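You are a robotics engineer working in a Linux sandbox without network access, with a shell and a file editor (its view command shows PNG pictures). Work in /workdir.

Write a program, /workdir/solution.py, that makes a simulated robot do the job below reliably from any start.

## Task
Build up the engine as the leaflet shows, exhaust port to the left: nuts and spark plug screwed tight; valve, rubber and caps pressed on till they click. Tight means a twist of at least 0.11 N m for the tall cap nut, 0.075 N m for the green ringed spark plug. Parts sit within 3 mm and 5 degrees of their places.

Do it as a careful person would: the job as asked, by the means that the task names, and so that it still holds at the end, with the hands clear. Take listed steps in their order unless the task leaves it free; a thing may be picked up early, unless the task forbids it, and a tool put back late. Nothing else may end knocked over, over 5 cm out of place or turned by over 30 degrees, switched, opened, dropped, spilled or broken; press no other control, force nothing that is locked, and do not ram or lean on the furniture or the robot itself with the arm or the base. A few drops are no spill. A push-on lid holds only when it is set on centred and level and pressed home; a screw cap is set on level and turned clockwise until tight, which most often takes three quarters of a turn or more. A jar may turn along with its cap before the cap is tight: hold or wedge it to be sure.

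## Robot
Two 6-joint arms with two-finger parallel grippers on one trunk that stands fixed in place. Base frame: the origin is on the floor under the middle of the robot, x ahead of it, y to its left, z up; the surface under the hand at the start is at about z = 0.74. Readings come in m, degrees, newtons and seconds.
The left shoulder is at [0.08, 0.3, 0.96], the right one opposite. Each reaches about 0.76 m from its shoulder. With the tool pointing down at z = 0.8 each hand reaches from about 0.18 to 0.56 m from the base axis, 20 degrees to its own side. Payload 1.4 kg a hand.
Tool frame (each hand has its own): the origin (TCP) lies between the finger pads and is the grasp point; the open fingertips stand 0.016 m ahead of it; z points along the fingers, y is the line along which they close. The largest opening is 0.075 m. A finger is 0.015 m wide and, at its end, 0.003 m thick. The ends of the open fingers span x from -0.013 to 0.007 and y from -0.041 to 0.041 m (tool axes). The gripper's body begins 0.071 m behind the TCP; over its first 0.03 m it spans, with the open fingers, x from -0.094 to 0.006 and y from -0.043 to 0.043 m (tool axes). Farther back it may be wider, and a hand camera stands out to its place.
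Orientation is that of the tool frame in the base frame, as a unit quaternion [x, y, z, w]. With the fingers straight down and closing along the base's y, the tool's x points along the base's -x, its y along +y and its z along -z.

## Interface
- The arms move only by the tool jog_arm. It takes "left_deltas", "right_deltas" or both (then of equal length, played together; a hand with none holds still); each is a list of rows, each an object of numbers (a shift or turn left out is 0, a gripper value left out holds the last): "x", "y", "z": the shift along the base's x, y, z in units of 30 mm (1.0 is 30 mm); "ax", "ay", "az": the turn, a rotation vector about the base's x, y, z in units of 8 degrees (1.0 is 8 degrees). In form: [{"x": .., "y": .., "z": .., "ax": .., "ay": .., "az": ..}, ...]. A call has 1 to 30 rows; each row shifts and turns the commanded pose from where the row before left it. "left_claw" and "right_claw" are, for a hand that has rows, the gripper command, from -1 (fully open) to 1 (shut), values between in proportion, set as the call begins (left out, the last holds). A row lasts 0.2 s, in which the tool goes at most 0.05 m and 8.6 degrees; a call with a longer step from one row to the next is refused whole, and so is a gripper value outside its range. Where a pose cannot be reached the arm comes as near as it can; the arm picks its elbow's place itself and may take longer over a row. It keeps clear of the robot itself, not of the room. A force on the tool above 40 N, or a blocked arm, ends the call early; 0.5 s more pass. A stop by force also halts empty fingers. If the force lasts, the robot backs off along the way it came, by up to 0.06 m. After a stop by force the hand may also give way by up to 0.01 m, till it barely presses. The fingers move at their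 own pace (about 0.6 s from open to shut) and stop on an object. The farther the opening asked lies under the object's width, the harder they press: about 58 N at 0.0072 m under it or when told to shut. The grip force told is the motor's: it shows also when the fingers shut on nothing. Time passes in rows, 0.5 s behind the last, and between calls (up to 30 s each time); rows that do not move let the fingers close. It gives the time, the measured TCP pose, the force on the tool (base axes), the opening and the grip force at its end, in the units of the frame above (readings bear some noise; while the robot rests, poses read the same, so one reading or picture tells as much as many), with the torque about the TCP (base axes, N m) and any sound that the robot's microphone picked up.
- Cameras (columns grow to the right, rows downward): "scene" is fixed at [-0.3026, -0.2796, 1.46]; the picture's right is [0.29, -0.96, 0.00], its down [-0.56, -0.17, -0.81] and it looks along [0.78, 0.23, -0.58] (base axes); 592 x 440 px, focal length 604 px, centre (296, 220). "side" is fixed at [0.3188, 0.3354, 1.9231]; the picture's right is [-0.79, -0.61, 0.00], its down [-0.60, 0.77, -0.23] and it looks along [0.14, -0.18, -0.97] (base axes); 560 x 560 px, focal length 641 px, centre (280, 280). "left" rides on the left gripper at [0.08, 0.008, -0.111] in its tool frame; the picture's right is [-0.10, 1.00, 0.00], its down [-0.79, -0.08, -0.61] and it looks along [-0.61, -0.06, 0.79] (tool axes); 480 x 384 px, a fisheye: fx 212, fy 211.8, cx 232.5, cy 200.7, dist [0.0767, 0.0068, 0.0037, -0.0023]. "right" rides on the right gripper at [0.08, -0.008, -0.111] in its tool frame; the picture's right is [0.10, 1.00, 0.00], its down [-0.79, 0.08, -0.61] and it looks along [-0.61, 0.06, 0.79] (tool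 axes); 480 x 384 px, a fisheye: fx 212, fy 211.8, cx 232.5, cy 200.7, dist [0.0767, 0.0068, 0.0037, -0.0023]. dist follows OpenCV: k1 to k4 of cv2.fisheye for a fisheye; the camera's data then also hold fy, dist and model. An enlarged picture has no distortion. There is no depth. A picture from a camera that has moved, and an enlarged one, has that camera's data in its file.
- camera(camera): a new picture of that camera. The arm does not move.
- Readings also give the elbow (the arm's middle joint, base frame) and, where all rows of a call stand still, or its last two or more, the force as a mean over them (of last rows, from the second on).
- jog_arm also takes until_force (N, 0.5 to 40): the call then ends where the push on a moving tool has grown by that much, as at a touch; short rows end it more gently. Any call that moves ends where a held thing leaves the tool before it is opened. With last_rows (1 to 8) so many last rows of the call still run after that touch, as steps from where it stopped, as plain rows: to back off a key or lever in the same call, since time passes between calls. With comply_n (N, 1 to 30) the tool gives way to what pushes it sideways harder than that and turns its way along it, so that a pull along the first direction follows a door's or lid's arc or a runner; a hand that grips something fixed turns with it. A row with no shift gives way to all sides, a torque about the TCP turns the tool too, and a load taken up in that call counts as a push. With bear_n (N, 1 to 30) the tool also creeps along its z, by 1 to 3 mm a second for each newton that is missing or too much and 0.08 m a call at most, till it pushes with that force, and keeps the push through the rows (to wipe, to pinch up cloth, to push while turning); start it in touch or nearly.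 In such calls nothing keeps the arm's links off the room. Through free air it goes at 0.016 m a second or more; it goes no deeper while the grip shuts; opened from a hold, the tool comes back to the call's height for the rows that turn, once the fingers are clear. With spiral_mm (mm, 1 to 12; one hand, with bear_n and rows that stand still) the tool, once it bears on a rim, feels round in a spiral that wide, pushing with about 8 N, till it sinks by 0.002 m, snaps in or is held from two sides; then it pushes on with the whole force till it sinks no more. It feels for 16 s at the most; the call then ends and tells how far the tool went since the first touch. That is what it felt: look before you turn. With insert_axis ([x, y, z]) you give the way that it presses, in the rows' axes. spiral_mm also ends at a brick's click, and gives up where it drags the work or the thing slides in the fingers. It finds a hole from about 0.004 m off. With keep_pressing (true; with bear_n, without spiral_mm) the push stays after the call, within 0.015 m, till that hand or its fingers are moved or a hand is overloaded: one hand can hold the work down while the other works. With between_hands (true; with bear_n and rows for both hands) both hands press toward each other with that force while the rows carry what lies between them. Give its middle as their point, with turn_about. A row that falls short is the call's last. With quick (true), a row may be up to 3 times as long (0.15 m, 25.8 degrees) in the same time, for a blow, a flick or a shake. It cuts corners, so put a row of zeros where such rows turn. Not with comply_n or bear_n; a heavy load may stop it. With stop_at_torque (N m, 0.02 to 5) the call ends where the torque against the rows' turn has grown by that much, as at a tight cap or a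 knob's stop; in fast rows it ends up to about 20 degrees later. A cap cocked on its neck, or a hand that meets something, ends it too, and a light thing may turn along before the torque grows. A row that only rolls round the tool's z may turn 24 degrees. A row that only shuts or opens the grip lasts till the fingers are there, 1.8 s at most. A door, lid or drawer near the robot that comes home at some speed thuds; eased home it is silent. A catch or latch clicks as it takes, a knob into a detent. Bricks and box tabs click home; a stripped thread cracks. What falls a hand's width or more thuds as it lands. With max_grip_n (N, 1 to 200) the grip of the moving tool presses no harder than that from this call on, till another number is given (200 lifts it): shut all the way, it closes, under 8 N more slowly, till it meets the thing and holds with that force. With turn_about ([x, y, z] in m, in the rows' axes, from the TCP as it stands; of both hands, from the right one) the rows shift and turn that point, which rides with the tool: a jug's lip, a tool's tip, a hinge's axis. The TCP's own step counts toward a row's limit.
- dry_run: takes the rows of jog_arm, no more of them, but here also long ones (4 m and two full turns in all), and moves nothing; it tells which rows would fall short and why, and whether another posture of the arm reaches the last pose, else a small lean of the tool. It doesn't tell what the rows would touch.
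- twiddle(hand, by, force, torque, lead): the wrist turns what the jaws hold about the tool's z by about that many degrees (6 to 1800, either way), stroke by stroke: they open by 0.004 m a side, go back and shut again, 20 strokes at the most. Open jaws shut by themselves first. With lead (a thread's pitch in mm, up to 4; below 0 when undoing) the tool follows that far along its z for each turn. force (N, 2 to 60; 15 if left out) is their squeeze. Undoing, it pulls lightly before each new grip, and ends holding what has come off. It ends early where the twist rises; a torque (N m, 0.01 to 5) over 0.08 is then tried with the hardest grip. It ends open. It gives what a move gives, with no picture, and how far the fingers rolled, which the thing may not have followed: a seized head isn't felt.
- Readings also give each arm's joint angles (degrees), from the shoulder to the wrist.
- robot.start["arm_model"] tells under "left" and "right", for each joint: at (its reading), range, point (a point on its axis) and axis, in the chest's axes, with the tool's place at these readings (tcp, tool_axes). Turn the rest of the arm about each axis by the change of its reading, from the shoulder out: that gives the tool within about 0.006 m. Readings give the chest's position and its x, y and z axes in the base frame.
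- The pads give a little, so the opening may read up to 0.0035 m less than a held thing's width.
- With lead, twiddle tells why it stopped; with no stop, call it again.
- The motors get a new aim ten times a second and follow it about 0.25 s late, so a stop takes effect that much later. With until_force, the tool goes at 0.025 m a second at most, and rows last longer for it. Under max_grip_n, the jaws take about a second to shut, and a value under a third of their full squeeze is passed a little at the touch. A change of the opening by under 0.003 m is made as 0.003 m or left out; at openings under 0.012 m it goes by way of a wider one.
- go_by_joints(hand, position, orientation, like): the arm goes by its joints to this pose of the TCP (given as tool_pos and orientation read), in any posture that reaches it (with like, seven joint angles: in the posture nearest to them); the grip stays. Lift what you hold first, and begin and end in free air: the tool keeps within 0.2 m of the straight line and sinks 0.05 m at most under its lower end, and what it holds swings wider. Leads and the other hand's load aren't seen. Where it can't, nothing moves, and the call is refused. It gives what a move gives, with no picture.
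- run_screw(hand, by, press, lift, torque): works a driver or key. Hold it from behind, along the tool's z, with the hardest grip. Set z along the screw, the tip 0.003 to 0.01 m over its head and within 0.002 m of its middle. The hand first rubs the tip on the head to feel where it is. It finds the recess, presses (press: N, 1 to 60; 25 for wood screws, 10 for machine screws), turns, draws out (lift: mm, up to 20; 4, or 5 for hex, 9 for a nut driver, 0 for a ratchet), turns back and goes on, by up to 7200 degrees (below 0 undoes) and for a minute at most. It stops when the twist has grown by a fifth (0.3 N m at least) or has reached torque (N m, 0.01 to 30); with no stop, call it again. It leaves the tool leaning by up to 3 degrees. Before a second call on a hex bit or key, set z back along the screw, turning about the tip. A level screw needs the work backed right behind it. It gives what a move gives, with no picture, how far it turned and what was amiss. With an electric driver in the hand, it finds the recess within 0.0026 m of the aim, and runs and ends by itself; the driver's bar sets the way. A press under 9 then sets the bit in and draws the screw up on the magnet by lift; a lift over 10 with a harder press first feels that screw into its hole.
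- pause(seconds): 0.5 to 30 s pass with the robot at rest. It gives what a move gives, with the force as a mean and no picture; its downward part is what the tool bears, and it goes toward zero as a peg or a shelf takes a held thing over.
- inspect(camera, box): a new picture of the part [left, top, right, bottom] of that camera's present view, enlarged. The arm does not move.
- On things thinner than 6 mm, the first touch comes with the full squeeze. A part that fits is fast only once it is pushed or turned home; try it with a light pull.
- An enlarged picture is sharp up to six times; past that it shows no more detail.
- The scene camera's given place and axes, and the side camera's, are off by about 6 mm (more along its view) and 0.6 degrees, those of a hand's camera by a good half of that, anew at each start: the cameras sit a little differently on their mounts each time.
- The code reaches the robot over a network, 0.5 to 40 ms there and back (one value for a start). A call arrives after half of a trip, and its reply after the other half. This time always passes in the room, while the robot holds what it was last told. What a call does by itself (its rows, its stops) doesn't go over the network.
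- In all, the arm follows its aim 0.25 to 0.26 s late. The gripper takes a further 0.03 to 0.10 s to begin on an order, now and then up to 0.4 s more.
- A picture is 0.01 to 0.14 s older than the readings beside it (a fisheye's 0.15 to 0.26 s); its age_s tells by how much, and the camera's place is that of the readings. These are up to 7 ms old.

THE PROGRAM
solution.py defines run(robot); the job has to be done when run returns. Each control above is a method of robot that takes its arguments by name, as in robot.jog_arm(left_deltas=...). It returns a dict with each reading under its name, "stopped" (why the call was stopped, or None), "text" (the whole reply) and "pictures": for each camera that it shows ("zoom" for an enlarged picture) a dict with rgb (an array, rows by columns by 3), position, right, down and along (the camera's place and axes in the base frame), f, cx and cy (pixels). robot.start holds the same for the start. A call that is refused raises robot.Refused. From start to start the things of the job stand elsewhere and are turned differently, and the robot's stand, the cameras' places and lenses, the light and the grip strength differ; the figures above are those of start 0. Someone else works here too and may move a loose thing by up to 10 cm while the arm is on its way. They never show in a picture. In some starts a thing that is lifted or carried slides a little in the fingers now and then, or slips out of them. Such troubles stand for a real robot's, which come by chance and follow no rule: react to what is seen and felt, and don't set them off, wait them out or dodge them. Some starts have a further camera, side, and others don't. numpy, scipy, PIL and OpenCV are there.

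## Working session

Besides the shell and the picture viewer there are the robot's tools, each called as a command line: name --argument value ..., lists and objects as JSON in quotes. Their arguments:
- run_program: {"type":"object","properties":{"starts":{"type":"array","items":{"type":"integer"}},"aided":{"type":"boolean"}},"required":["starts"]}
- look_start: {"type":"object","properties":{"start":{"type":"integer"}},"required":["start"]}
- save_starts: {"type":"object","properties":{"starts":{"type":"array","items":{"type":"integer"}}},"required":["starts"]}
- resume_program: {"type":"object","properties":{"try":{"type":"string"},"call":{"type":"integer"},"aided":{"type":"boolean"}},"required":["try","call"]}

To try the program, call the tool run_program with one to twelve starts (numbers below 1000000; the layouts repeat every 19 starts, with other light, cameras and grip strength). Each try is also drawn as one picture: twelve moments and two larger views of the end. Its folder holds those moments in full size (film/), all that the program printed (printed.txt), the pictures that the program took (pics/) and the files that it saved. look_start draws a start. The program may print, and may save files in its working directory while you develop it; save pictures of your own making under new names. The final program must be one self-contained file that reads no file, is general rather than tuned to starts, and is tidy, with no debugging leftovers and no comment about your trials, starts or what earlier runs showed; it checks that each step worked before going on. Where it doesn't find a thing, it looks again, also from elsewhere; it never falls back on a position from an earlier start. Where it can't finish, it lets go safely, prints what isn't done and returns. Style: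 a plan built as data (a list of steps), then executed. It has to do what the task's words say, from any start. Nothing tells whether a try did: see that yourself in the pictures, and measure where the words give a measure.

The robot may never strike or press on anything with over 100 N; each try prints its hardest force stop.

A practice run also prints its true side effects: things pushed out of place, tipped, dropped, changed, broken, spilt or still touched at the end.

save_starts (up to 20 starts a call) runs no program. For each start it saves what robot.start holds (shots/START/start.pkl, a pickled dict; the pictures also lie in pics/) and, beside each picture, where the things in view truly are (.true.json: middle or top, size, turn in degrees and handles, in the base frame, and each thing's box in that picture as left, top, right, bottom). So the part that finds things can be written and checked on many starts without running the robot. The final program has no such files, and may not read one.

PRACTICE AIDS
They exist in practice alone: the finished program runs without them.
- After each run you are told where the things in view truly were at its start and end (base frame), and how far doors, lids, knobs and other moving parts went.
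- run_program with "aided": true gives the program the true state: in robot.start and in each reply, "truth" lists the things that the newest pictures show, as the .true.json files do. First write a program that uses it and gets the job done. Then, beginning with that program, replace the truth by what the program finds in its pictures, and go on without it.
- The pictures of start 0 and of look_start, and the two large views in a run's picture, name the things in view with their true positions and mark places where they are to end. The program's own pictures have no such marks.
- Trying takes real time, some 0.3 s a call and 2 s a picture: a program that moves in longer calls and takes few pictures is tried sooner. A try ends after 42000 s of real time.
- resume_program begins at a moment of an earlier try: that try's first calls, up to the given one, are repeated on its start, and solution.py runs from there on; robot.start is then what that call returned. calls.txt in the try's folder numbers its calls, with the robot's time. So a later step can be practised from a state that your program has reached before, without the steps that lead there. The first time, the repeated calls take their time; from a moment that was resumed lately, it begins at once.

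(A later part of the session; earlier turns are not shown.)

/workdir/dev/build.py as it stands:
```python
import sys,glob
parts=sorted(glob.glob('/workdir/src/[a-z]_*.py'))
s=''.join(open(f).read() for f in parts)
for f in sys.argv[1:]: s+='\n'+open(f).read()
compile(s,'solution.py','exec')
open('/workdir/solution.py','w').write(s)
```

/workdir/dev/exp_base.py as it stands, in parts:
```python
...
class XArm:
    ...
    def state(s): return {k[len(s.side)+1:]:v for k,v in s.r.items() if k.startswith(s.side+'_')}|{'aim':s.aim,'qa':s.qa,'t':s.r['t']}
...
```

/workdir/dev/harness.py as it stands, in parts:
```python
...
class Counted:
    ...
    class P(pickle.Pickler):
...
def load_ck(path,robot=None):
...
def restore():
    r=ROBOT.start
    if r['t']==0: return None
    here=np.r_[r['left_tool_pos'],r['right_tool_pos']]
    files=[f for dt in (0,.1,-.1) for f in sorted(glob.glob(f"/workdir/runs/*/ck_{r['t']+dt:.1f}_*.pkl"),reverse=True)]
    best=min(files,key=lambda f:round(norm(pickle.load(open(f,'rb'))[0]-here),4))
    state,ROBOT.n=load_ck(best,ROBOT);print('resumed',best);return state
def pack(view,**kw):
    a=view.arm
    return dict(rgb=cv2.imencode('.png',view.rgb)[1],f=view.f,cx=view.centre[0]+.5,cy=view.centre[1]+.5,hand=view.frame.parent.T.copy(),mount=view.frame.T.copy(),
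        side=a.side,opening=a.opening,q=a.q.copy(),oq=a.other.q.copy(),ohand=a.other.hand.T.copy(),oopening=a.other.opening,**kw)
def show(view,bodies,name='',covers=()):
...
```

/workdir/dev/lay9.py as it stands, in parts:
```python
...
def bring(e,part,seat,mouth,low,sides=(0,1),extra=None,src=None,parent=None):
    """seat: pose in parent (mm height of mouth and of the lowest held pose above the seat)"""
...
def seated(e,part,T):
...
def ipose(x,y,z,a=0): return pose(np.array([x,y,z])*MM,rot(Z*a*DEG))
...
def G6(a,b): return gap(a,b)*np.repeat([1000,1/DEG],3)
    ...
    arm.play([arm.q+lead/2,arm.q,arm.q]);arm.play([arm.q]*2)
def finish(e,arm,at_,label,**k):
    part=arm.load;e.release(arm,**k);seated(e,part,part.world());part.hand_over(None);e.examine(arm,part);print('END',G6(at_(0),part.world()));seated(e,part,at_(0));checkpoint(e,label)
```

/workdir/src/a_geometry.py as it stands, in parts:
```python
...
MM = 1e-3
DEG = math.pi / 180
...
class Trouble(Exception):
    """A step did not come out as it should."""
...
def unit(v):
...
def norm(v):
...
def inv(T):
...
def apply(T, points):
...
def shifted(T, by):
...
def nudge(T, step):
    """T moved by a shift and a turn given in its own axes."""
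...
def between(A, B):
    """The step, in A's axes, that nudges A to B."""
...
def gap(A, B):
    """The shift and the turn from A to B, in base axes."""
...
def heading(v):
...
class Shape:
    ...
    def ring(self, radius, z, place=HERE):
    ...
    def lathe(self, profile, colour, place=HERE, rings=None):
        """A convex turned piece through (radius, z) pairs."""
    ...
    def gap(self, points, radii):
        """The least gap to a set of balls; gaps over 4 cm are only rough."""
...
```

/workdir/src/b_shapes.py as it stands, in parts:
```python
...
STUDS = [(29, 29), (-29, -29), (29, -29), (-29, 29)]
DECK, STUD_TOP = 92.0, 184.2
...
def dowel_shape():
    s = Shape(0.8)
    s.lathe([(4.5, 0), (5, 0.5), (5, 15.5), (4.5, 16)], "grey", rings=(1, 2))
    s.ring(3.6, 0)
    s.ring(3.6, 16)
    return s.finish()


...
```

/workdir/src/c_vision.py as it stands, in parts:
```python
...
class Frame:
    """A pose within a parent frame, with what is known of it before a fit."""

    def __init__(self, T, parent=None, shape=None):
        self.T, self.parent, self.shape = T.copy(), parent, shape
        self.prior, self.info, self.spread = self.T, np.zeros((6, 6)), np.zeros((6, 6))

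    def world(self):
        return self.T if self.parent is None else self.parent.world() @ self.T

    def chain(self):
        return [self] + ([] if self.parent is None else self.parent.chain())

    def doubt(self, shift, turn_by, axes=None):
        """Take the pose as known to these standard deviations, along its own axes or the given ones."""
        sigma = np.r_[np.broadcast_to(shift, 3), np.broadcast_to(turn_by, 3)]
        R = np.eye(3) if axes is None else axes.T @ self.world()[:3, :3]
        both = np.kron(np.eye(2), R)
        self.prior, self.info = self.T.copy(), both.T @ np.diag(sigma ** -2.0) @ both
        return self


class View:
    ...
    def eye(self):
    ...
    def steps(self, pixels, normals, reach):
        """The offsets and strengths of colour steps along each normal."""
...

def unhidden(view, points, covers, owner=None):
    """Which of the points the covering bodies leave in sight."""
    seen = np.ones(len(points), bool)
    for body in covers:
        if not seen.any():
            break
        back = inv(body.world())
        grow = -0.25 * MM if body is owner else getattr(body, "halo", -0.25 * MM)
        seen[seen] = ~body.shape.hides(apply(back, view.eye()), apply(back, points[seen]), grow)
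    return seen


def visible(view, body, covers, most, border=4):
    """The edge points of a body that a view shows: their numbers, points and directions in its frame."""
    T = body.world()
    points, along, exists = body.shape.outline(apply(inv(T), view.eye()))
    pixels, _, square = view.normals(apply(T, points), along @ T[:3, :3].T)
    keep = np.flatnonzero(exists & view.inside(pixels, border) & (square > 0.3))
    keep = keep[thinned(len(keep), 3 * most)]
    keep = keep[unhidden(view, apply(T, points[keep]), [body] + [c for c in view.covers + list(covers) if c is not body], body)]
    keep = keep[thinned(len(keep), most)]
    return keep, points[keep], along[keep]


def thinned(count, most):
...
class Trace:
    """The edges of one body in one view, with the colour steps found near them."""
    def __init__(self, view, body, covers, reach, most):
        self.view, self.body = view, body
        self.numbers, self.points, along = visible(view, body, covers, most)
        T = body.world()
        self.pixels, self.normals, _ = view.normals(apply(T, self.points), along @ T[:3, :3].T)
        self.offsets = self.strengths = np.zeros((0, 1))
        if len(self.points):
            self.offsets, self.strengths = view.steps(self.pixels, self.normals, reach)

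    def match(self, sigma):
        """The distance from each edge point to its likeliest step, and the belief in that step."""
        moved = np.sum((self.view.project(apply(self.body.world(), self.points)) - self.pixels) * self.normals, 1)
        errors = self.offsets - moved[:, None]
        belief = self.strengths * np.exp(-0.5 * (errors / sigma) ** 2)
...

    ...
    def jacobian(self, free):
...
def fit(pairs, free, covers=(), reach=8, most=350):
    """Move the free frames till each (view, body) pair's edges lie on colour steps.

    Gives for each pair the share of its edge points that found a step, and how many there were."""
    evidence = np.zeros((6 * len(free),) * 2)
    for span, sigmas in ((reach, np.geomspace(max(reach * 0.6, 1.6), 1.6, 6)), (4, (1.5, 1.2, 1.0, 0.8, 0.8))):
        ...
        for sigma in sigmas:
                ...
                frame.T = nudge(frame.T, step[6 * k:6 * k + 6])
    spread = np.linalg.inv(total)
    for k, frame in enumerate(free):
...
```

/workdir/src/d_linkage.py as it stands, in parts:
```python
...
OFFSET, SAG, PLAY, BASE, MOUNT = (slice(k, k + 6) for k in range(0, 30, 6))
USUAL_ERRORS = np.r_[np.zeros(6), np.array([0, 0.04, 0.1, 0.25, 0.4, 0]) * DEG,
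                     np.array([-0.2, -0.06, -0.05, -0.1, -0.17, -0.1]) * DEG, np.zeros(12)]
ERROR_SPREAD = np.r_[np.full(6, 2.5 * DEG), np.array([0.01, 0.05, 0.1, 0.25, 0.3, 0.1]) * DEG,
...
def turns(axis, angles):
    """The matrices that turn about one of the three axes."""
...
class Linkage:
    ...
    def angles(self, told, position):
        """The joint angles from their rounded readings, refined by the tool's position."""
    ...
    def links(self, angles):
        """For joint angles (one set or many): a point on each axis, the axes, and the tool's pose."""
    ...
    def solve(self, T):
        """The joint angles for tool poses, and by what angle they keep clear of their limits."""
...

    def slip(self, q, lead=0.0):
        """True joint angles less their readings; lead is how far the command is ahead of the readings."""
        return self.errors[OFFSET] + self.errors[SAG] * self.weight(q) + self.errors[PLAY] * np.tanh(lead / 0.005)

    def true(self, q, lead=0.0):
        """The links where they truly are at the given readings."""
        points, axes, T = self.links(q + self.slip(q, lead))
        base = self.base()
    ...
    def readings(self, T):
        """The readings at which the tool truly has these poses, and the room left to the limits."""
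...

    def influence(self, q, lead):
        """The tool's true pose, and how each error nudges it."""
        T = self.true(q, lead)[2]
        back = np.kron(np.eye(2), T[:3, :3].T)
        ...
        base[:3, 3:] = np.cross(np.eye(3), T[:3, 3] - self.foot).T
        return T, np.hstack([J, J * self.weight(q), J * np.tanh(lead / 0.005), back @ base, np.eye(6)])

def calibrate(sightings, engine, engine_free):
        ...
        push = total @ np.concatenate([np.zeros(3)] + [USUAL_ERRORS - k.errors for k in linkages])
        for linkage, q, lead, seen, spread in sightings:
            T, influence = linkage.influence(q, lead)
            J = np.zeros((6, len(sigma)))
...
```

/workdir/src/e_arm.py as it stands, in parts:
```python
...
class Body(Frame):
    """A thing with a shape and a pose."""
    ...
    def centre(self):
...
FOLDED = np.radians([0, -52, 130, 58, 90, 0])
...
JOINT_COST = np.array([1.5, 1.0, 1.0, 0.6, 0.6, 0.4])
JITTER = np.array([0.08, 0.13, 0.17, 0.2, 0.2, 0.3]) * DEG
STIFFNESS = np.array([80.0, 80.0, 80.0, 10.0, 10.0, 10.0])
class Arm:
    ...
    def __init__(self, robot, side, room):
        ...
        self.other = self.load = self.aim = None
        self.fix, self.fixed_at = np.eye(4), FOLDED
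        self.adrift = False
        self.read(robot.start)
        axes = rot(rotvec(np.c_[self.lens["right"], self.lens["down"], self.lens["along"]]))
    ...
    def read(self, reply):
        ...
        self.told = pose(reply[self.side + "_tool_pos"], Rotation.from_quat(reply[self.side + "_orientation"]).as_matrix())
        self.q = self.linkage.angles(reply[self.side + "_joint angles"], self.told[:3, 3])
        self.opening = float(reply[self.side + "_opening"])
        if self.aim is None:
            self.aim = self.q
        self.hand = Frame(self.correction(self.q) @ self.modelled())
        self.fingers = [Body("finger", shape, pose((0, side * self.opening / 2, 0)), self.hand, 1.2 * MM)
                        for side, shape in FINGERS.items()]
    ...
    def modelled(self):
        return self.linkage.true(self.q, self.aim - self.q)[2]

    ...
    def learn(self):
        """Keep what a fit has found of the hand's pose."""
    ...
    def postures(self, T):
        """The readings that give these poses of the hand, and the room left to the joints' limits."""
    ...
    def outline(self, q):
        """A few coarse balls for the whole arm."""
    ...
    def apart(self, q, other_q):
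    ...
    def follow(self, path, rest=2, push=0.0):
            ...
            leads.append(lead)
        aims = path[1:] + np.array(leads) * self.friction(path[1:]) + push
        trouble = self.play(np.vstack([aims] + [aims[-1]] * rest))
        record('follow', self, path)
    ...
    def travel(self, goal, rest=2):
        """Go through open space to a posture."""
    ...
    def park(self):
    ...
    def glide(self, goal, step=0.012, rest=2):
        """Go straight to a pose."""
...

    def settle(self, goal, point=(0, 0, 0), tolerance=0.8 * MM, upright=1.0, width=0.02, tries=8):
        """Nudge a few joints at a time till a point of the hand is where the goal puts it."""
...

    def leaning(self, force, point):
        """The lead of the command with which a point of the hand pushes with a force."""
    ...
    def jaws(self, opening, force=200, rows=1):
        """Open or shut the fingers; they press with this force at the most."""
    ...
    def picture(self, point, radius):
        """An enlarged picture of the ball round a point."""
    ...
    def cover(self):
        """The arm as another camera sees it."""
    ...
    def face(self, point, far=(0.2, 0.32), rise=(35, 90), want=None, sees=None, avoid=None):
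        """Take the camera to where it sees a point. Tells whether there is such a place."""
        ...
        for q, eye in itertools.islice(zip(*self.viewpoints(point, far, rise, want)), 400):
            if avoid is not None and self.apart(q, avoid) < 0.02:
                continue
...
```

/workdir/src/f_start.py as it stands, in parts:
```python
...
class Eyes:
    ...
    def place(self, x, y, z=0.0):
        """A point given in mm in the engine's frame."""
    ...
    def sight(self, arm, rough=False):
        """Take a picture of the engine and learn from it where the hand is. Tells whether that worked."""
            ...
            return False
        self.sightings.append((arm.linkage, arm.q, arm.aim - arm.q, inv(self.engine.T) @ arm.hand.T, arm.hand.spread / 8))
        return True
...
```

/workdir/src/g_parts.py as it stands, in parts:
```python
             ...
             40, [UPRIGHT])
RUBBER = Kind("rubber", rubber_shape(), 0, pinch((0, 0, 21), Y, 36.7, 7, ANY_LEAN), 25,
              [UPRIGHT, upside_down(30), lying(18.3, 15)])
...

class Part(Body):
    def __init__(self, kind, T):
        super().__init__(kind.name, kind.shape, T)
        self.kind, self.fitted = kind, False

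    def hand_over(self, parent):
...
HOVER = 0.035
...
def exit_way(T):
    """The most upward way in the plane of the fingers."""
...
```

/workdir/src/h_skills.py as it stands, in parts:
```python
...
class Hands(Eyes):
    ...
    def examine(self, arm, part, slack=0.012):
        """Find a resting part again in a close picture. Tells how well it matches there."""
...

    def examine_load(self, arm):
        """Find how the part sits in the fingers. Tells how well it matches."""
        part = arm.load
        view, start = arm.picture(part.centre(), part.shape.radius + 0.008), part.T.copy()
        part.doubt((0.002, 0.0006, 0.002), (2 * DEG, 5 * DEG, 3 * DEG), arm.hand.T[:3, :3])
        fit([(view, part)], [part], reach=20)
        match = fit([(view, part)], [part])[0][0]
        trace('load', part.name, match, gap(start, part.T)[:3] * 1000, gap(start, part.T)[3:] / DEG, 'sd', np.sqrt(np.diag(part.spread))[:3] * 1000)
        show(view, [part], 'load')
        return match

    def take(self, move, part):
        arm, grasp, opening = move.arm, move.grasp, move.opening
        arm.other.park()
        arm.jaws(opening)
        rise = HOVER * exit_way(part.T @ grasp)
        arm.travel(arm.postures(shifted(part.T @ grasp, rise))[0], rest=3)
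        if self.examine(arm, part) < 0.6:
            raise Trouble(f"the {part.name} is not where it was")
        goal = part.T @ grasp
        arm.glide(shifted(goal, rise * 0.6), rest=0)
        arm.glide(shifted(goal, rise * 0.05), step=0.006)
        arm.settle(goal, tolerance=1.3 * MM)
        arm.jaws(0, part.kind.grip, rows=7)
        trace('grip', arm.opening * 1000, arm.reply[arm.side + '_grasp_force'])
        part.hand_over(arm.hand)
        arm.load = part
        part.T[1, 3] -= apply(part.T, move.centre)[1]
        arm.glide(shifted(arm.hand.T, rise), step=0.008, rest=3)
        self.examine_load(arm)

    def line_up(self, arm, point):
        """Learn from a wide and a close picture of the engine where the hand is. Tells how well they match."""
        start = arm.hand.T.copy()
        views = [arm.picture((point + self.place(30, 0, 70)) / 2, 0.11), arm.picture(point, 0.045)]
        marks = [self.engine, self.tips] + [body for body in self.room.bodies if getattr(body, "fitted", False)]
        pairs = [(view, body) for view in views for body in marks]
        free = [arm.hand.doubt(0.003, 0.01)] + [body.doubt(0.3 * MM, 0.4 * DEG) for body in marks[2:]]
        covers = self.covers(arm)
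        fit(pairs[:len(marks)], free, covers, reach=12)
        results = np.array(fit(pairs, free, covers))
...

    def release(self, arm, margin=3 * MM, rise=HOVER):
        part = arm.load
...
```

View /tmp/a.png

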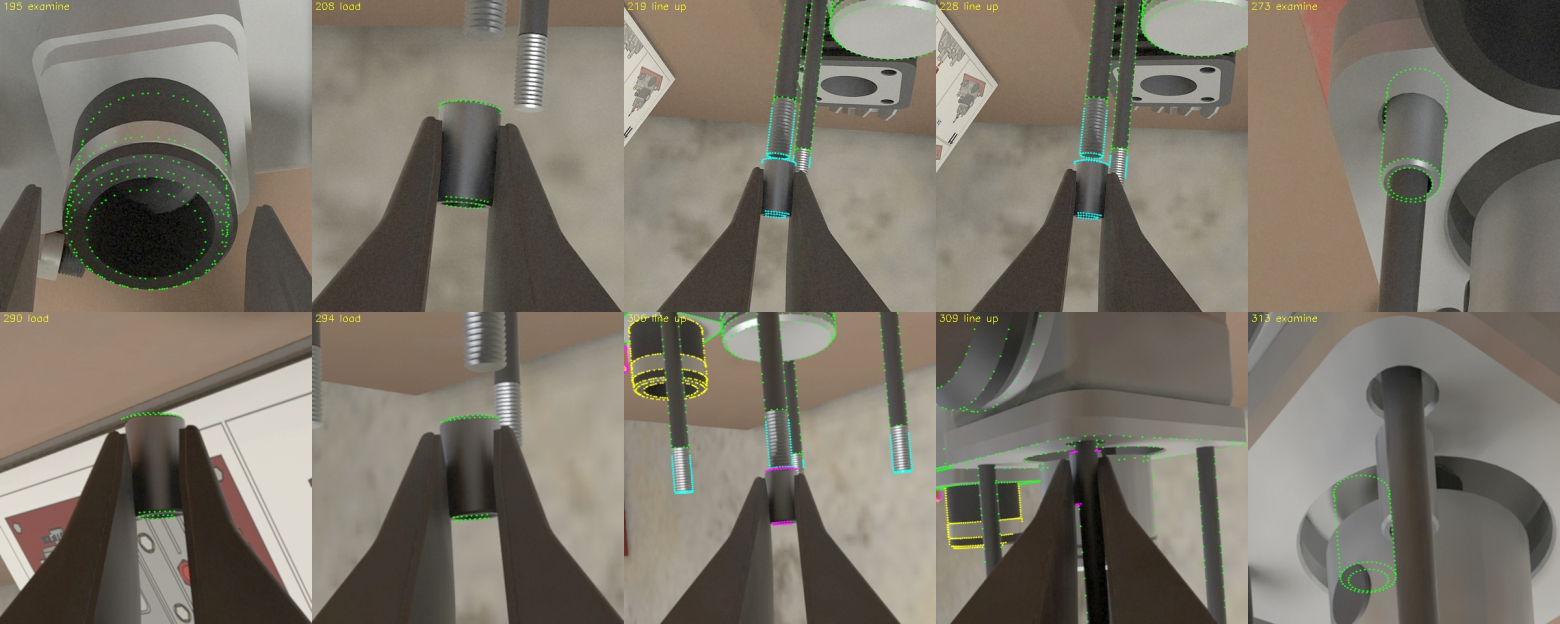

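```bash
cd /workdir/runs/024_start9; python3 ../../dev/mont.py 3 1.05 v0277* v0290* v0204*; sed -n '195,216p' replies.txt | cut -c1-150
```

```text
274 jog_arm {'right_deltas': 12} stopped=None | t: 310.7 / right joints allow a turn about the tool's z of: [140.0, -150.0] / stops so far: 2
275 jog_arm {'left_deltas': 1, 'left_claw': 0.36, 'max_grip_n': 200} stopped=None | t: 311.8 / left joints allow a turn about the tool's z of: [140.0,
276 jog_arm {'left_deltas': 22} stopped=None | t: 316.8 / left joints allow a turn about the tool's z of: [80.0, 0.0] / stops so far: 2
277 inspect {'camera': 'left', 'box': [190.15331926502975, 115.97773935649602, 258.69200603788926, 183.5067226094701]} stopped=None | 6.65 times; it h
278 jog_arm {'left_deltas': 2} stopped=None | t: 318.1 / left joints allow a turn about the tool's z of: [90.0, -140.0] / stops so far: 2
279 jog_arm {'left_deltas': 5} stopped=None | t: 319.6 / left joints allow a turn about the tool's z of: [90.0, -140.0] / stops so far: 2
280 jog_arm {'left_deltas': 3} stopped=None | t: 320.7 / left joints allow a turn about the tool's z of: [90.0, -140.0] / stops so far: 2
281 jog_arm {'left_deltas': 3} stopped=None | t: 321.9 / left joints allow a turn about the tool's z of: [90.0, -140.0] / stops so far: 2
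282 jog_arm {'left_deltas': 3} stopped=None | t: 323.0 / left joints allow a turn about the tool's z of: [90.0, -140.0] / stops so far: 2
283 jog_arm {'left_deltas': 3} stopped=None | t: 324.2 / left joints allow a turn about the tool's z of: [90.0, -140.0] / stops so far: 2
284 jog_arm {'left_deltas': 3} stopped=None | t: 325.4 / left joints allow a turn about the tool's z of: [90.0, -140.0] / stops so far: 2
285 jog_arm {'left_deltas': 3} stopped=None | t: 326.7 / left joints allow a turn about the tool's z of: [90.0, -140.0] / stops so far: 2
286 jog_arm {'left_deltas': 3} stopped=None | t: 327.9 / left joints allow a turn about the tool's z of: [90.0, -140.0] / stops so far: 2
287 jog_arm {'left_deltas': 3} stopped=None | t: 329.0 / left joints allow a turn about the tool's z of: [90.0, -140.0] / stops so far: 2
288 jog_arm {'left_deltas': 7, 'left_claw': 1.0, 'max_grip_n': 40} stopped=None | t: 331.6 / left joints allow a turn about the tool's z of: [90.0, -1
289 jog_arm {'left_deltas': 8} stopped=None | t: 333.7 / left joints allow a turn about the tool's z of: [90.0, -140.0] / stops so far: 2
290 inspect {'camera': 'left', 'box': [192.43641905617068, 152.57243703366757, 263.01648351444226, 223.2011230275539]} stopped=None | 6.65 times; it h
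291 jog_arm {'left_deltas': 18} stopped=None | t: 337.9 / left joints allow a turn about the tool's z of: [120.0, -120.0] / stops so far: 2
292 inspect {'camera': 'left', 'box': [120.50405658385367, 27.232138899417492, 329.50281706471424, 240.54081647993524]} stopped=None | 1.75 times; it 
293 inspect {'camera': 'left', 'box': [173.0091236676795, 104.98527241008318, 293.499149200039, 226.5360734828803]} stopped=None | 3.69 times; it has 
294 inspect {'camera': 'left', 'box': [191.79556350416632, 152.3715736717964, 262.3592345866331, 222.97228497972995]} stopped=None | 6.65 times; it ha
295 jog_arm {'left_deltas': 5} stopped=None | t: 339.8 / left joints allow a turn about the tool's z of: [120.0, -120.0] / stops so far: 2
```

View /tmp/a.png

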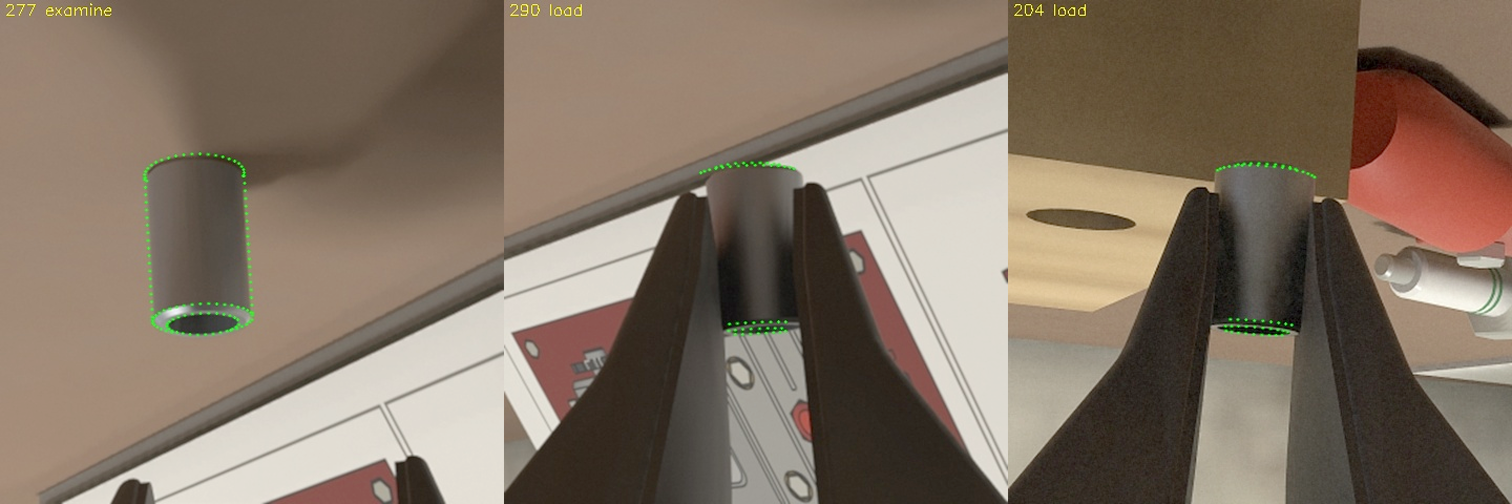

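```bash
cd /workdir/runs/024_start9; ls pics | head -80 | tr '\n' ' '; ls pics | wc -l
```

```text
102_zoom.json 102_zoom.png 111_zoom.json 111_zoom.png 114_zoom.json 114_zoom.png 115_zoom.json 115_zoom.png 116_zoom.json 116_zoom.png 127_zoom.json 127_zoom.png 128_zoom.json 128_zoom.png 132_zoom.json 132_zoom.png 133_zoom.json 133_zoom.png 143_zoom.json 143_zoom.png 144_zoom.json 144_zoom.png 160_zoom.json 160_zoom.png 164_zoom.json 164_zoom.png 173_zoom.json 173_zoom.png 176_zoom.json 176_zoom.png 177_zoom.json 177_zoom.png 178_zoom.json 178_zoom.png 189_zoom.json 189_zoom.png 190_zoom.json 190_zoom.png 200_zoom.json 200_zoom.png 201_zoom.json 201_zoom.png 204_zoom.json 204_zoom.png 205_zoom.json 205_zoom.png 206_zoom.json 206_zoom.png 214_zoom.json 214_zoom.png 215_zoom.json 215_zoom.png 229_zoom.json 229_zoom.png 232_zoom.json 232_zoom.png 239_zoom.json 239_zoom.png 241_zoom.json 241_zoom.png 242_zoom.json 242_zoom.png 243_zoom.json 243_zoom.png 254_zoom.json 254_zoom.png 255_zoom.json 255_zoom.png 259_zoom.json 259_zoom.png 260_zoom.json 260_zoom.png 261_zoom.json 261_zoom.png 264_zoom.json 264_zoom.png 265_zoom.json 265_zoom.png 268_zoom.json 268_zoom.png 128
```

```bash
cd /workdir/runs/024_start9; ls pics | tail -48 | grep png | tr '\n' ' '; python3 - <<'E'
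import cv2,glob,json,numpy as np
fs=sorted(glob.glob('pics/*_zoom.png'),key=lambda f:int(f.split('/')[1].split('_')[0]))
f=fs[-10];print(f,open(f[:-3]+'json').read())
im=cv2.imread(f);print(im.shape)
g=im[215:235].mean((0,2));print(np.round(g[132:152]));print(np.round(g[222:244]))
c=im[:,180:196].mean((1,2));print(np.round(c[140:165]));print(np.round(c[305:330]))
cv2.imwrite('/tmp/a.png',cv2.resize(im[130:340,110:270],None,fx=4,fy=4,interpolation=cv2.INTER_NEAREST))
E
```

```text
269_zoom.png 270_zoom.png 275_zoom.png 276_zoom.png 280_zoom.png 281_zoom.png 282_zoom.png 292_zoom.png 293_zoom.png 303_zoom.png 304_zoom.png 308_zoom.png 309_zoom.png 313_zoom.png 318_zoom.png 332_zoom.png 334_zoom.png 335_zoom.png 336_zoom.png 346_zoom.png 347_zoom.png 351_zoom.png 352_zoom.png 356_zoom.png pics/318_zoom.png {"position": [0.5946, 0.1849, 0.8022], "right": [0.8796, 0.4749, 0.0247], "down": [0.0226, -0.0935, 0.9954], "along": [0.4751, -0.8751, -0.093], "f": 1410.5, "cx": 297.1, "cy": 594.4, "age_s": 0.231}
(480, 480, 3)
[91. 91. 91. 91. 91. 91. 91. 91. 92. 89. 83. 75. 70. 68. 66. 65. 64. 63.
 62. 61.]
[37. 37. 37. 37. 38. 39. 39. 41. 43. 46. 50. 59. 74. 86. 88. 87. 87. 87.
 87. 87. 87. 87.]
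[56. 56. 55. 54. 54. 51. 46. 40. 35. 29. 26. 28. 33. 36. 36. 36. 36. 36.
 36. 36. 35. 36. 35. 35. 36.]
[17. 17. 17. 17. 18. 18. 18. 18. 18. 18. 18. 17. 28. 58. 86. 97. 94. 91.
 91. 92. 93. 93. 94. 93. 93.]
```

View /tmp/a.png

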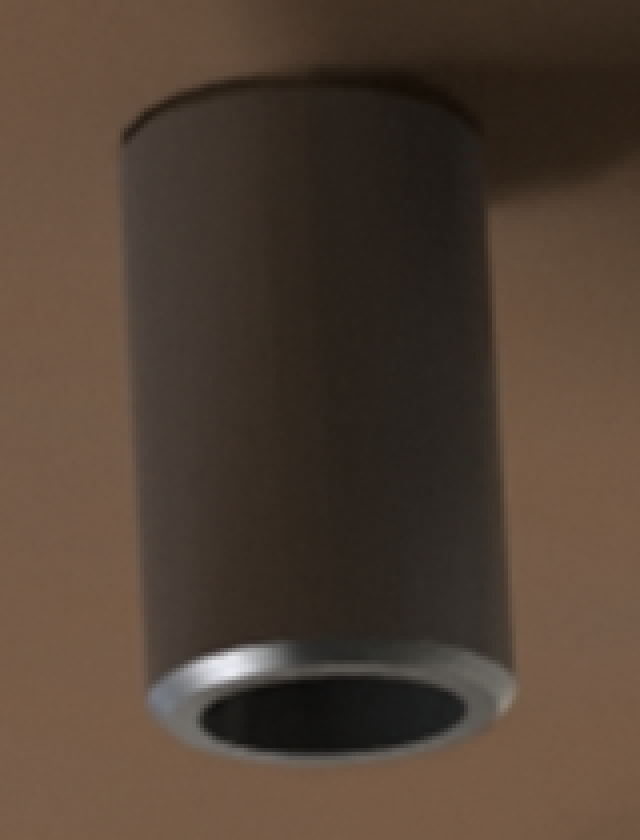

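```bash
cd /workdir/dev; cat > an5.py <<'E'
import pickle,sys,glob,numpy as np
np.set_printoptions(precision=2,suppress=True,linewidth=170);D=np.pi/180
R=[]
for p in sys.argv[1:]:
  for g in glob.glob(p):
    f=open(g+'/moves.pkl','rb')
    try:
        while 1: R.append(pickle.load(f))
    except EOFError: pass
for side in ('right','left'):
  for j in range(6):
    A=[]
    for tag,s,path,q,aim,w,load,F in R:
        if s!=side or len(path)<3: continue
        v=(path[-1,j]-path[-2,j])/D;tot=(path[-1,j]-path[0,j])/D
        if abs(v)>.12 and abs(tot)>.5: A.append((np.sign(v),abs(v),w[j],(aim[j]-q[j])/D,(q[j]-path[-1,j])/D))
    A=np.array(A)
    if len(A)<5: continue
    X=np.c_[A[:,0],A[:,0]*abs(A[:,2]),np.ones(len(A)),A[:,2],A[:,0]*np.minimum(A[:,1],2)]
    c=np.linalg.solve(X.T@X+.01*np.eye(5),X.T@A[:,3]);print(side,j,len(A),'lead=',c,'res %.2f'%np.std(A[:,3]-X@c),'err along %.2f sd %.2f'%(np.mean(A[:,4]*A[:,0]),np.std(A[:,4]*A[:,0])),'w',A[:,2].min().round(1),A[:,2].max().round(1))
E
python3 an5.py '../runs/02[24]_start9'
```

```text
right 0 10 lead= [ 0.44  0.    0.02  0.   -0.14] res 0.09 err along 0.10 sd 0.14 w 0.0 0.0
right 1 27 lead= [ 0.7   0.11  0.01 -0.03 -0.1 ] res 0.22 err along -0.06 sd 0.37 w -0.9 14.3
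right 2 37 lead= [ 0.37  0.19  0.65 -0.18 -0.31] res 0.32 err along -0.10 sd 0.47 w 3.7 6.5
right 3 40 lead= [ 0.79 -0.   -0.08  0.08  0.24] res 0.47 err along 0.07 sd 0.49 w 0.1 1.1
right 4 13 lead= [ 0.83  0.01  0.15 -0.21  0.25] res 0.15 err along -0.08 sd 0.24 w -0.1 0.3
right 5 17 lead= [ 0.6  -0.07  0.04 -0.02  0.21] res 0.32 err along -0.12 sd 0.36 w -0.0 0.0
left 1 8 lead= [ 0.36  0.15  1.99 -0.2  -0.52] res 0.41 err along 0.18 sd 0.96 w 10.4 15.4
left 2 8 lead= [-2.44  0.6  -0.26  0.19 -0.73] res 0.84 err along 0.23 sd 1.34 w 5.8 6.6
left 3 9 lead= [ 3.49 -2.93 -3.81  2.53  0.96] res 0.24 err along -0.73 sd 1.41 w 1.0 1.3
```

```bash
cd /workdir; python3 - <<'E'
p='src/c_vision.py';s=open(p).read()
s=s.replace('''        self.offsets = self.strengths = np.zeros((0, 1))
        if len(self.points):
            self.offsets, self.strengths = view.steps(self.pixels, self.normals, reach)
''','''        self.offsets = self.strengths = np.zeros((0, 1))
        self.swell, self.outward = 0.0, np.zeros(0)
        if len(self.points):
            self.offsets, self.strengths = view.steps(self.pixels, self.normals, reach)
            spokes = self.pixels - self.pixels.mean(0)
            self.outward = np.sum(spokes * self.normals, 1) / (np.linalg.norm(spokes, axis=1).mean() + 1)
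''')
s=s.replace("errors = self.offsets - moved[:, None]","errors = self.offsets - (moved + self.swell * self.outward)[:, None]")
i=s.index("    evidence = np.zeros((6 * len(free),) * 2)");j=s.index("    spread = np.linalg.inv(total)")
s=s[:i]+'''    size = 6 * len(free)
    for span, sigmas in ((reach, np.geomspace(max(reach * 0.6, 1.6), 1.6, 6)), (4, (1.5, 1.2, 1.0, 0.8, 0.8))):
        traces = [Trace(view, body, covers, span, most) for view, body in pairs]
        for sigma in sigmas:
            total = np.diag(np.r_[np.zeros(size), [trace.body.fuzz ** -2 for trace in traces]])
            push = -total @ np.r_[np.zeros(size), [trace.swell for trace in traces]]
            for trace, column in zip(traces, np.eye(len(traces))):
                if len(trace.points):
                    errors, belief = trace.match(sigma)
                    weight = belief / (belief + 0.25) / max(sigma, 1.0) ** 2 / (1 + len(errors) / 150)
                    J = np.hstack([trace.jacobian(free), np.outer(trace.outward, column)])
                    total += J.T @ (J * weight[:, None])
                    push += J.T @ (weight * errors)
            for k, frame in enumerate(free):
                own = slice(6 * k, 6 * k + 6)
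                total[own, own] += frame.info
                push[own] -= frame.info @ between(frame.prior, frame.T)
            step = np.linalg.solve(total, push)
            for k, frame in enumerate(free):
                frame.T = nudge(frame.T, step[6 * k:6 * k + 6])
            for trace, change in zip(traces, step[size:]):
                trace.swell += change
'''+s[j:]
s=s.replace('''    """A pose within a parent frame, with what is known of it before a fit."""

''','''    """A pose within a parent frame, with what is known of it before a fit."""

    fuzz = 0.05  # by how many pixels its outline may seem too large or too small

''')
open(p,'w').write(s)
p='src/g_parts.py';s=open(p).read()
s=s.replace('''class Part(Body):
''','''class Part(Body):
    fuzz = 0.8

''')
s=s.replace('ANY_LEAN), 25,','ANY_LEAN), 30,')
open(p,'w').write(s)
p='src/b_shapes.py';s=open(p).read()
s=s.replace('''    s.lathe([(4.5, 0), (5, 0.5), (5, 15.5), (4.5, 16)], "grey", rings=(1, 2))
    s.ring(3.6, 0)
    s.ring(3.6, 16)''','''    s.lathe([(4.3, 0), (5, 0.5), (5, 15.5), (4.3, 16)], "grey")
    s.ring(3.65, 0)
    s.ring(3.65, 16)''')
open(p,'w').write(s)

p='src/d_linkage.py';s=open(p).read()
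s=s.replace('''    def slip(self, q, lead=0.0):
        """True joint angles less their readings; lead is how far the command is ahead of the readings."""
        return self.errors[OFFSET] + self.errors[SAG] * self.weight(q) + self.errors[PLAY] * np.tanh(lead / 0.005)

    def true(self, q, lead=0.0):
        """The links where they truly are at the given readings."""
        points, axes, T = self.links(q + self.slip(q, lead))''','''    def slip(self, q, slack=0.0):
        """True joint angles less their readings; slack (-1 to 1) is where each motor stands within its play."""
        return self.errors[OFFSET] + self.errors[SAG] * self.weight(q) + self.errors[PLAY] * slack

    def true(self, q, slack=0.0):
        """The links where they truly are at the given readings."""
        points, axes, T = self.links(q + self.slip(q, slack))''')
s=s.replace("def influence(self, q, lead):","def influence(self, q, slack):").replace("T = self.true(q, lead)[2]","T = self.true(q, slack)[2]").replace("J * np.tanh(lead / 0.005)","J * slack")
s=s.replace("for linkage, q, lead, seen, spread in sightings:","for linkage, q, slack, seen, spread in sightings:").replace("linkage.influence(q, lead)","linkage.influence(q, slack)")
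s=s.replace("np.array([-0.2, -0.06, -0.05, -0.1, -0.17, -0.1])","np.array([-0.16, -0.06, -0.05, -0.1, -0.15, -0.1])")
open(p,'w').write(s)
p='src/f_start.py';s=open(p).read()
s=s.replace("(arm.linkage, arm.q, arm.aim - arm.q, inv(","(arm.linkage, arm.q, arm.slack, inv(")
open(p,'w').write(s)

p='src/e_arm.py';s=open(p).read()
s=s.replace('''        self.q = self.linkage.angles(reply[self.side + "_joint angles"], self.told[:3, 3])
        self.opening = float(reply[self.side + "_opening"])
        if self.aim is None:
            self.aim = self.q
''','''        before, self.q = self.q, self.linkage.angles(reply[self.side + "_joint angles"], self.told[:3, 3])
        self.opening = float(reply[self.side + "_opening"])
        if self.aim is None:
            self.aim = self.q
        lead = self.aim - self.q
        loose = np.where(np.abs(lead) > 0.15 * DEG, np.sign(lead), self.slack + (self.q - before) / (0.16 * DEG))
        self.slack = np.clip(np.where(UNLOADED, loose, lead / self.friction(self.q)), -1, 1)
''')
s=s.replace("self.fix, self.fixed_at = np.eye(4), FOLDED\n","self.fix, self.fixed_at = np.eye(4), FOLDED\n        self.q, self.slack = FOLDED, np.zeros(6)\n")
s=s.replace("return self.linkage.true(self.q, self.aim - self.q)[2]","return self.linkage.true(self.q, self.slack)[2]")
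s=s.replace("JITTER = ","UNLOADED = np.array([True, False, False, False, True, True])\nJITTER = ")
s=s.replace('''        aims = path[1:] + np.array(leads) * self.friction(path[1:]) + push
''','''        aims = path[1:] + np.array(leads) * (self.friction(path[1:]) - self.linkage.errors[PLAY]) + push
''')
i=s.index("    def settle(");j=s.index("    def leaning(")
s=s[:i]+'''    def sinking(self, point):
        """The way in which a point of the hand goes down when the shoulder alone turns."""
        return unit(self.linkage.jacobian(self.q, point)[:3, 1])

    def nudge_by(self, error, point, weights):
        """Make up for a small shift and turn of a point of the hand, by a short tug on the fewest joints."""
        J, error, options = weights @ self.linkage.jacobian(self.q, point), weights @ error, []
        for chosen in itertools.product((0, 1), repeat=6):
            step = np.linalg.solve((J * chosen).T @ (J * chosen) + 1e-4 * np.eye(6), (J * chosen).T @ error)
            options.append((norm(error - J @ step) ** 2 + norm(J * chosen * JITTER) ** 2, step))
        step = min(options[1:], key=lambda option: option[0])[1]
        way, start, play = np.sign(step), self.q, self.linkage.errors[PLAY]
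        link = start + play * self.slack
        end, friction = link + step - play * way, self.friction(start) * way
        tug, hold = (np.where(step, end + friction * share, self.aim) for share in (self.boost, 0.55))
        self.play([tug, tug, hold])
        share = (self.q + play * self.slack - link) / np.where(step, step, np.nan)
        trace('   step', step / DEG, 'share', share, 'boost', self.boost)
        self.boost = np.clip(self.boost * np.where(share < 0.45, 1.13, np.where(share > 1.6, 0.88, 1)), 0.7, 2.2)

    def settle(self, goal, tolerance=1.2 * MM, tries=6):
        """Bring the fingertips close to where a pose puts them."""
        weights = np.diag([1, 1, 1, 0.02, 0.02, 0.02])
        for _ in range(tries):
            error = gap(self.hand.T, goal)
            trace('settle', weights @ error * 1000)
            if norm(weights @ error) < tolerance:
                break
            self.nudge_by(error, self.hand.T[:3, 3], weights)

    def sink(self, point, depth):
        """Lower a point of the hand by turning the shoulder alone, which keeps it from straying sideways."""
        by = depth / -self.linkage.jacobian(self.q, point)[2, 1]
        aims = np.tile(self.q + (self.aim - self.q) * 0.5, (6, 1))
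        aims[:, 1] = self.q[1] + self.friction(self.q)[1] * 1.1 + by * np.array([0, 0.25, 0.5, 0.75, 1, 1])
        return self.play(aims)

'''+s[j:]
s=s.replace("        self.adrift = False\n        self.read(robot.start)","        self.adrift, self.boost = False, np.full(6, 1.1)\n        self.read(robot.start)")
s=s.replace('''            if avoid is not None and self.apart(q, avoid) < 0.02:''','''            if avoid is not None and self.apart(q, avoid) < 0.015:''')
open(p,'w').write(s)

p='src/h_skills.py';s=open(p).read()
i=s.index("    def examine_load(");j=s.index("    def release(")
s=s[:i]+'''    def examine_load(self, arm):
        """Find how the part sits in the fingers. Tells how well it matches."""
        part = arm.load
        view, start = arm.picture(part.centre(), part.shape.radius + 0.008), part.T.copy()
        part.doubt((0.002, 0.0006, 0.002), (2 * DEG, 5 * DEG, 3 * DEG), arm.hand.T[:3, :3])
        fit([(view, part)], [part], reach=20)
        match = fit([(view, part)], [part])[0][0]
        trace('load', part.name, match, gap(start, part.T)[:3] * 1000, gap(start, part.T)[3:] / DEG, 'sd', np.sqrt(np.diag(part.spread))[:3] * 1000)
        show(view, [part], 'load')
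        return match

    def take(self, move, part):
        arm, grasp, opening = move.arm, move.grasp, move.opening
        arm.other.park()
        arm.jaws(opening)
        rise = HOVER * exit_way(part.T @ grasp)
        arm.travel(arm.postures(shifted(part.T @ grasp, rise))[0], rest=3)
        if self.examine(arm, part) < 0.6:
            raise Trouble(f"the {part.name} is not where it was")
        goal = part.T @ grasp
        arm.glide(shifted(goal, rise * 0.6), rest=0)
        arm.glide(shifted(goal, rise * 0.03), step=0.006)
        arm.settle(goal)
        arm.jaws(0, part.kind.grip, rows=7)
        trace('grip', arm.opening * 1000, arm.reply[arm.side + '_grasp_force'])
        part.hand_over(arm.hand)
        arm.load = part
        part.T[1, 3] -= apply(part.T, move.centre)[1]
        arm.glide(shifted(arm.hand.T, rise), step=0.008, rest=3)
        self.examine_load(arm)

    def marks(self):
        return [self.engine, self.tips] + [body for body in self.room.bodies if getattr(body, "fitted", False)]

    def orient(self, arm, point):
        """Learn from a wide picture of the engine where the hand is. Gives the view."""
        view = arm.picture((point + self.place(30, 0, 70)) / 2, 0.11)
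        arm.hand.doubt(0.003, 0.01)
        fit([(view, body) for body in self.marks()], [arm.hand], self.covers(arm), reach=12)
        arm.learn()
        return view

    def watch(self, arm, mouth, path):
        """Bring the other arm's camera to where it sees a mouth from the side. Tells whether it got there."""
        part, point = arm.load, mouth[:3, 3]
        hand = Frame(shifted(mouth, 3 * MM * Z) @ inv(part.T))
        bodies = [Body(body.name, body.shape, body.T, hand) for body in arm.cover()]
        bodies += [body for body in self.room.bodies if body is not part]
        ahead = heading(point - apply(hand.T, arm.mount[:3, 3]))
        held = Body(part.name, part.shape, part.T, hand)

        def want(eyes):
            way = point - eyes
            return 4 * np.cos(np.arctan2(way[:, 1], way[:, 0]) - ahead) ** 2

        def sees(eye):
            view = Eyepoint(eye)
            points = apply(held.world(), part.shape.outline(apply(inv(held.world()), eye))[0])
            points = points[thinned(len(points), 200)]
            points = points[unhidden(view, points, [held], held)]
            return unhidden(view, points, bodies).mean() > 0.3 and unhidden(view, point[None] + 1.5 * MM * Z, bodies[:4])[0]

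        return arm.other.face(point, (0.19, 0.3), (10, 42), want, sees, path)

    def line_up(self, arm, point, watched):
        """Find in close pictures how the load stands to the engine. Tells how well the load matches."""
        part, marks, arms = arm.load, self.marks(), [arm, arm.other][:1 + watched]
        start = arm.hand.T.copy(), part.T.copy()
        radius = max(0.04, part.shape.radius + 0.005)
        views = [one.picture((point + part.centre()) / 2, radius) for one in arms]
        free = [arm.hand.doubt(0.001, 0.003), arm.other.hand.doubt(0.0005, 0.001)]
        free += [part.doubt((0.002, 0.0006, 0.002), (1 * DEG, 3 * DEG, 2 * DEG), arm.hand.T[:3, :3])]
        free += [body.doubt(0.3 * MM, 0.4 * DEG) for body in marks[2:]]
        covers = self.covers(arm) + arm.cover()
        fit([(view, body) for view in views for body in marks], free, covers, reach=8)
        fit([(view, part) for view in views], [part], covers, reach=22)
        results = fit([(view, body) for body in [part] + marks for view in views], free, covers, reach=5)
        trace('line up', np.array(results[:3 * len(views)]).T[0], gap(start[0], arm.hand.T)[:3] * 1000, 'part', gap(start[1], part.T)[:3] * 1000, 'sd', np.sqrt(np.diag(part.spread))[:3] * 1000)
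        for view in views:
            show(view, [part] + marks, 'line up', covers)
        for one in arms:
            one.learn()
        return min(match for match, _ in results[:len(views)])

    def insert(self, arm, mouth, depth, width=0.015):
        """Bring the load over the pose at which it enters its place, and lower it so deep."""
        part = arm.load

        def tool(height):
            return shifted(mouth(), height * Z) @ inv(part.T)

        watched = self.watch(arm, mouth(), arm.postures(np.array([tool(h) for h in (0.04, 0.0, -0.06)]))[0])
        trace('watched', watched)
        if watched:
            self.orient(arm.other, mouth()[:3, 3])
        for attempt in range(6):
            self.orient(arm, mouth()[:3, 3])
            self.examine_load(arm)
            arm.glide(tool(6 * MM), step=0.005)
            for count in range(12):
                self.line_up(arm, mouth()[:3, 3], watched)
                point = part.world()[:3, 3]
                way, error = arm.sinking(point), gap(part.world(), mouth())
                height = -error[2]
                miss = error[:3] - way * error[2] / way[2]
                error[:3] = miss + way * (height - np.clip(height, 2.5 * MM, 5 * MM)) / -way[2]
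                weights = np.diag([1, 1, 1, 0.025, 0.025, width])
                weights[:3, :3] -= 0.6 * np.outer(way, way)
                trace('off', miss[:2] * 1000, 'height', height * 1000, error[3:] / DEG)
                if norm(weights @ error) < (0.7 + 0.04 * count) * MM:
                    break
                arm.nudge_by(error, point, weights)
            arm.sink(point, height + depth)
            self.line_up(arm, mouth()[:3, 3], watched)
            error = gap(mouth(), part.world())
            trace('lowered', error * np.repeat([1000, 1 / DEG], 3))
            if error[2] < -depth / 2 and norm(error[:2]) < 2.5 * MM:
                return
            arm.glide(tool(12 * MM), step=0.005)
        raise Trouble(f"the {part.name} does not go on")

'''+s[j:]
open(p,'w').write(s)
p='src/c_vision.py';s=open(p).read()
s=s.replace('''def unhidden(view, points, covers, owner=None):
    """Which of the points the covering bodies leave in sight."""''','''def unhidden(eye, points, covers, owner=None):
    """Which of the points the covering bodies leave in sight."""''').replace("apply(back, view.eye()), apply(back, points[seen])","apply(back, eye), apply(back, points[seen])")
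s=s.replace("keep = keep[unhidden(view, apply(T, points[keep]), [body] + [c for c in view.covers + list(covers) if c is not body], body)]",
"covers = [body] + [c for c in dict.fromkeys(view.covers + list(covers)) if c is not body]\n    keep = keep[unhidden(view.eye(), apply(T, points[keep]), covers, body)]")
open(p,'w').write(s)
p='src/h_skills.py';s=open(p).read()
s=s.replace("            view = Eyepoint(eye)\n","").replace("unhidden(view,","unhidden(eye,")
open(p,'w').write(s)
p='src/e_arm.py';s=open(p).read()
s=s.replace("self.hand, 1.2 * MM)","self.hand, 0.6 * MM)")
open(p,'w').write(s)
p='dev/lay9.py';s=open(p).read()
s+='''
def upgrade(e):
    for a in e.arms:
        if not hasattr(a,'slack'): a.slack=np.zeros(6);a.boost=np.full(6,1.1)
    for b in e.room.bodies:
        if hasattr(b,'kind'): b.shape=b.kind.shape
'''
s=s.replace("def finish(e,arm,at_,label,**k):\n    part=arm.load;e.release(arm,**k);seated(e,part,part.world());part.hand_over(None);","def finish(e,arm,at_,label,**k):\n    part=arm.load;e.release(arm,**k);part.T=at_(0);")
open(p,'w').write(s)
E
cat > dev/exp12.py <<'E'
def script(robot,e):
    upgrade(e);P=e.P
    for name,(x,y) in zip(('d0','d1'),STUDS):
        part=P[name];arm,at_=bring(e,part,ipose(x,y,87),STUD_TOP-87,6)
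        e.insert(arm,lambda:at_(STUD_TOP-87),7*MM)
        print(arm.glide(at_(6)@inv(part.T),step=.006),G6(at_(0),part.world()),F(arm))
        finish(e,arm,at_,name,rise=.1,margin=1.5*MM)
E
cd dev; python3 build.py harness.py lay9.py exp12.py
```

```text
(no output)
```

resume_program --try "024_start9" --call 195

```text
start 9: the program ran to its end; ended at 220 s after 0 calls; force stops 2, the hardest at 49 N; side effects: none; picture: runs/025_start9/film.png
truly, at the start (base frame, m): base gasket middle [0.32, 0.125, 0.755], turned -105.0 degrees; copper head gasket middle [0.351, 0.241, 0.755], turned -105.0 degrees; finned barrel middle [0.511, 0.103, 0.777], turned 93.0 degrees; cylinder head middle [0.511, 0.3, 0.756], turned -16.0 degrees; hollow dowel middle [0.662, 0.052, 0.748], turned -68.0 degrees; hollow dowel middle [0.408, -0.37, 0.748], turned -119.0 degrees; thick washer middle [0.308, -0.025, 0.756], turned -90.0 degrees; thick washer middle [0.308, -0.075, 0.756], turned -90.0 degrees; thick washer middle [0.308, -0.125, 0.756], turned -90.0 degrees; thick washer middle [0.308, -0.175, 0.756], turned -90.0 degrees; tall cap nut middle [0.392, -0.057, 0.752], turned 65.0 degrees; tall cap nut middle [0.405, -0.104, 0.747], turned -170.0 degrees; tall cap nut middle [0.35, -0.125, 0.761], turned -90.0 degrees; tall cap nut middle [0.293, -0.274, 0.747], turned -171.0 degrees; green ringed spark plug middle [0.586, -0.253, 0.75], turned -114.0 degrees; plug cap middle [0.474, -0.322, 0.75], turned -133.0 degrees
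truly, at the end (base frame, m): base gasket middle [0.32, 0.125, 0.755], turned -105.0 degrees; copper head gasket middle [0.351, 0.241, 0.755], turned -105.0 degrees; finned barrel middle [0.511, 0.103, 0.777], turned 93.0 degrees; cylinder head middle [0.511, 0.3, 0.756], turned -16.0 degrees; hollow dowel middle [0.662, 0.052, 0.748], turned -68.0 degrees; hollow dowel middle [0.408, -0.37, 0.748], turned -119.0 degrees; thick washer middle [0.308, -0.025, 0.756], turned -90.0 degrees; thick washer middle [0.308, -0.075, 0.756], turned -90.0 degrees; thick washer middle [0.308, -0.125, 0.756], turned -90.0 degrees; thick washer middle [0.308, -0.175, 0.756], turned -90.0 degrees; tall cap nut middle [0.392, -0.057, 0.752], turned 65.0 degrees; tall cap nut middle [0.405, -0.104, 0.747], turned -170.0 degrees; tall cap nut middle [0.35, -0.125, 0.761], turned -90.0 degrees; tall cap nut middle [0.293, -0.274, 0.747], turned -171.0 degrees; green ringed spark plug middle [0.586, -0.253, 0.75], turned -114.0 degrees; plug cap middle [0.474, -0.322, 0.75], turned -133.0 degrees
  File "solution.py", line 1948, in restore
    best=min(files,key=lambda f:round(norm(pickle.load(open(f,'rb'))[0]-here),4))
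ValueError: min() iterable argument is empty
```

```bash
cd /workdir/runs/025_start9; cut -c1-200 log.txt
```

```text
Traceback (most recent call last):
  File "solution.py", line 1963, in run
    try: script(ROBOT,restore())
                      ~~~~~~~^^
  File "solution.py", line 1948, in restore
    best=min(files,key=lambda f:round(norm(pickle.load(open(f,'rb'))[0]-here),4))
ValueError: min() iterable argument is empty
```

```bash
cd /workdir/dev; python3 - <<'E'
p='harness.py';s=open(p).read()
i=s.index("    files=[f for dt");j=s.index("def pack")
s=s[:i]+'''    files=[f for f in sorted(glob.glob("/workdir/runs/*/ck_*.pkl"),reverse=True) if abs(float(f.split('ck_')[1].split('_')[0])-r['t'])<3+r['t']*.01]
    best=min(files,key=lambda f:round(norm(pickle.load(open(f,'rb'))[0]-here)*1000+.2*abs(float(f.split('ck_')[1].split('_')[0])-r['t']),1))
    state,ROBOT.n=load_ck(best,ROBOT);print('resumed',best,r['t'],(pickle.load(open(best,'rb'))[0]-here)*1000)
    if 'upgrade' in globals(): upgrade(state)
    for a in state.arms: a.read(r)
    return state
'''+s[j:]
open(p,'w').write(s)
E
python3 build.py harness.py lay9.py exp12.py
```

```text
(no output)
```

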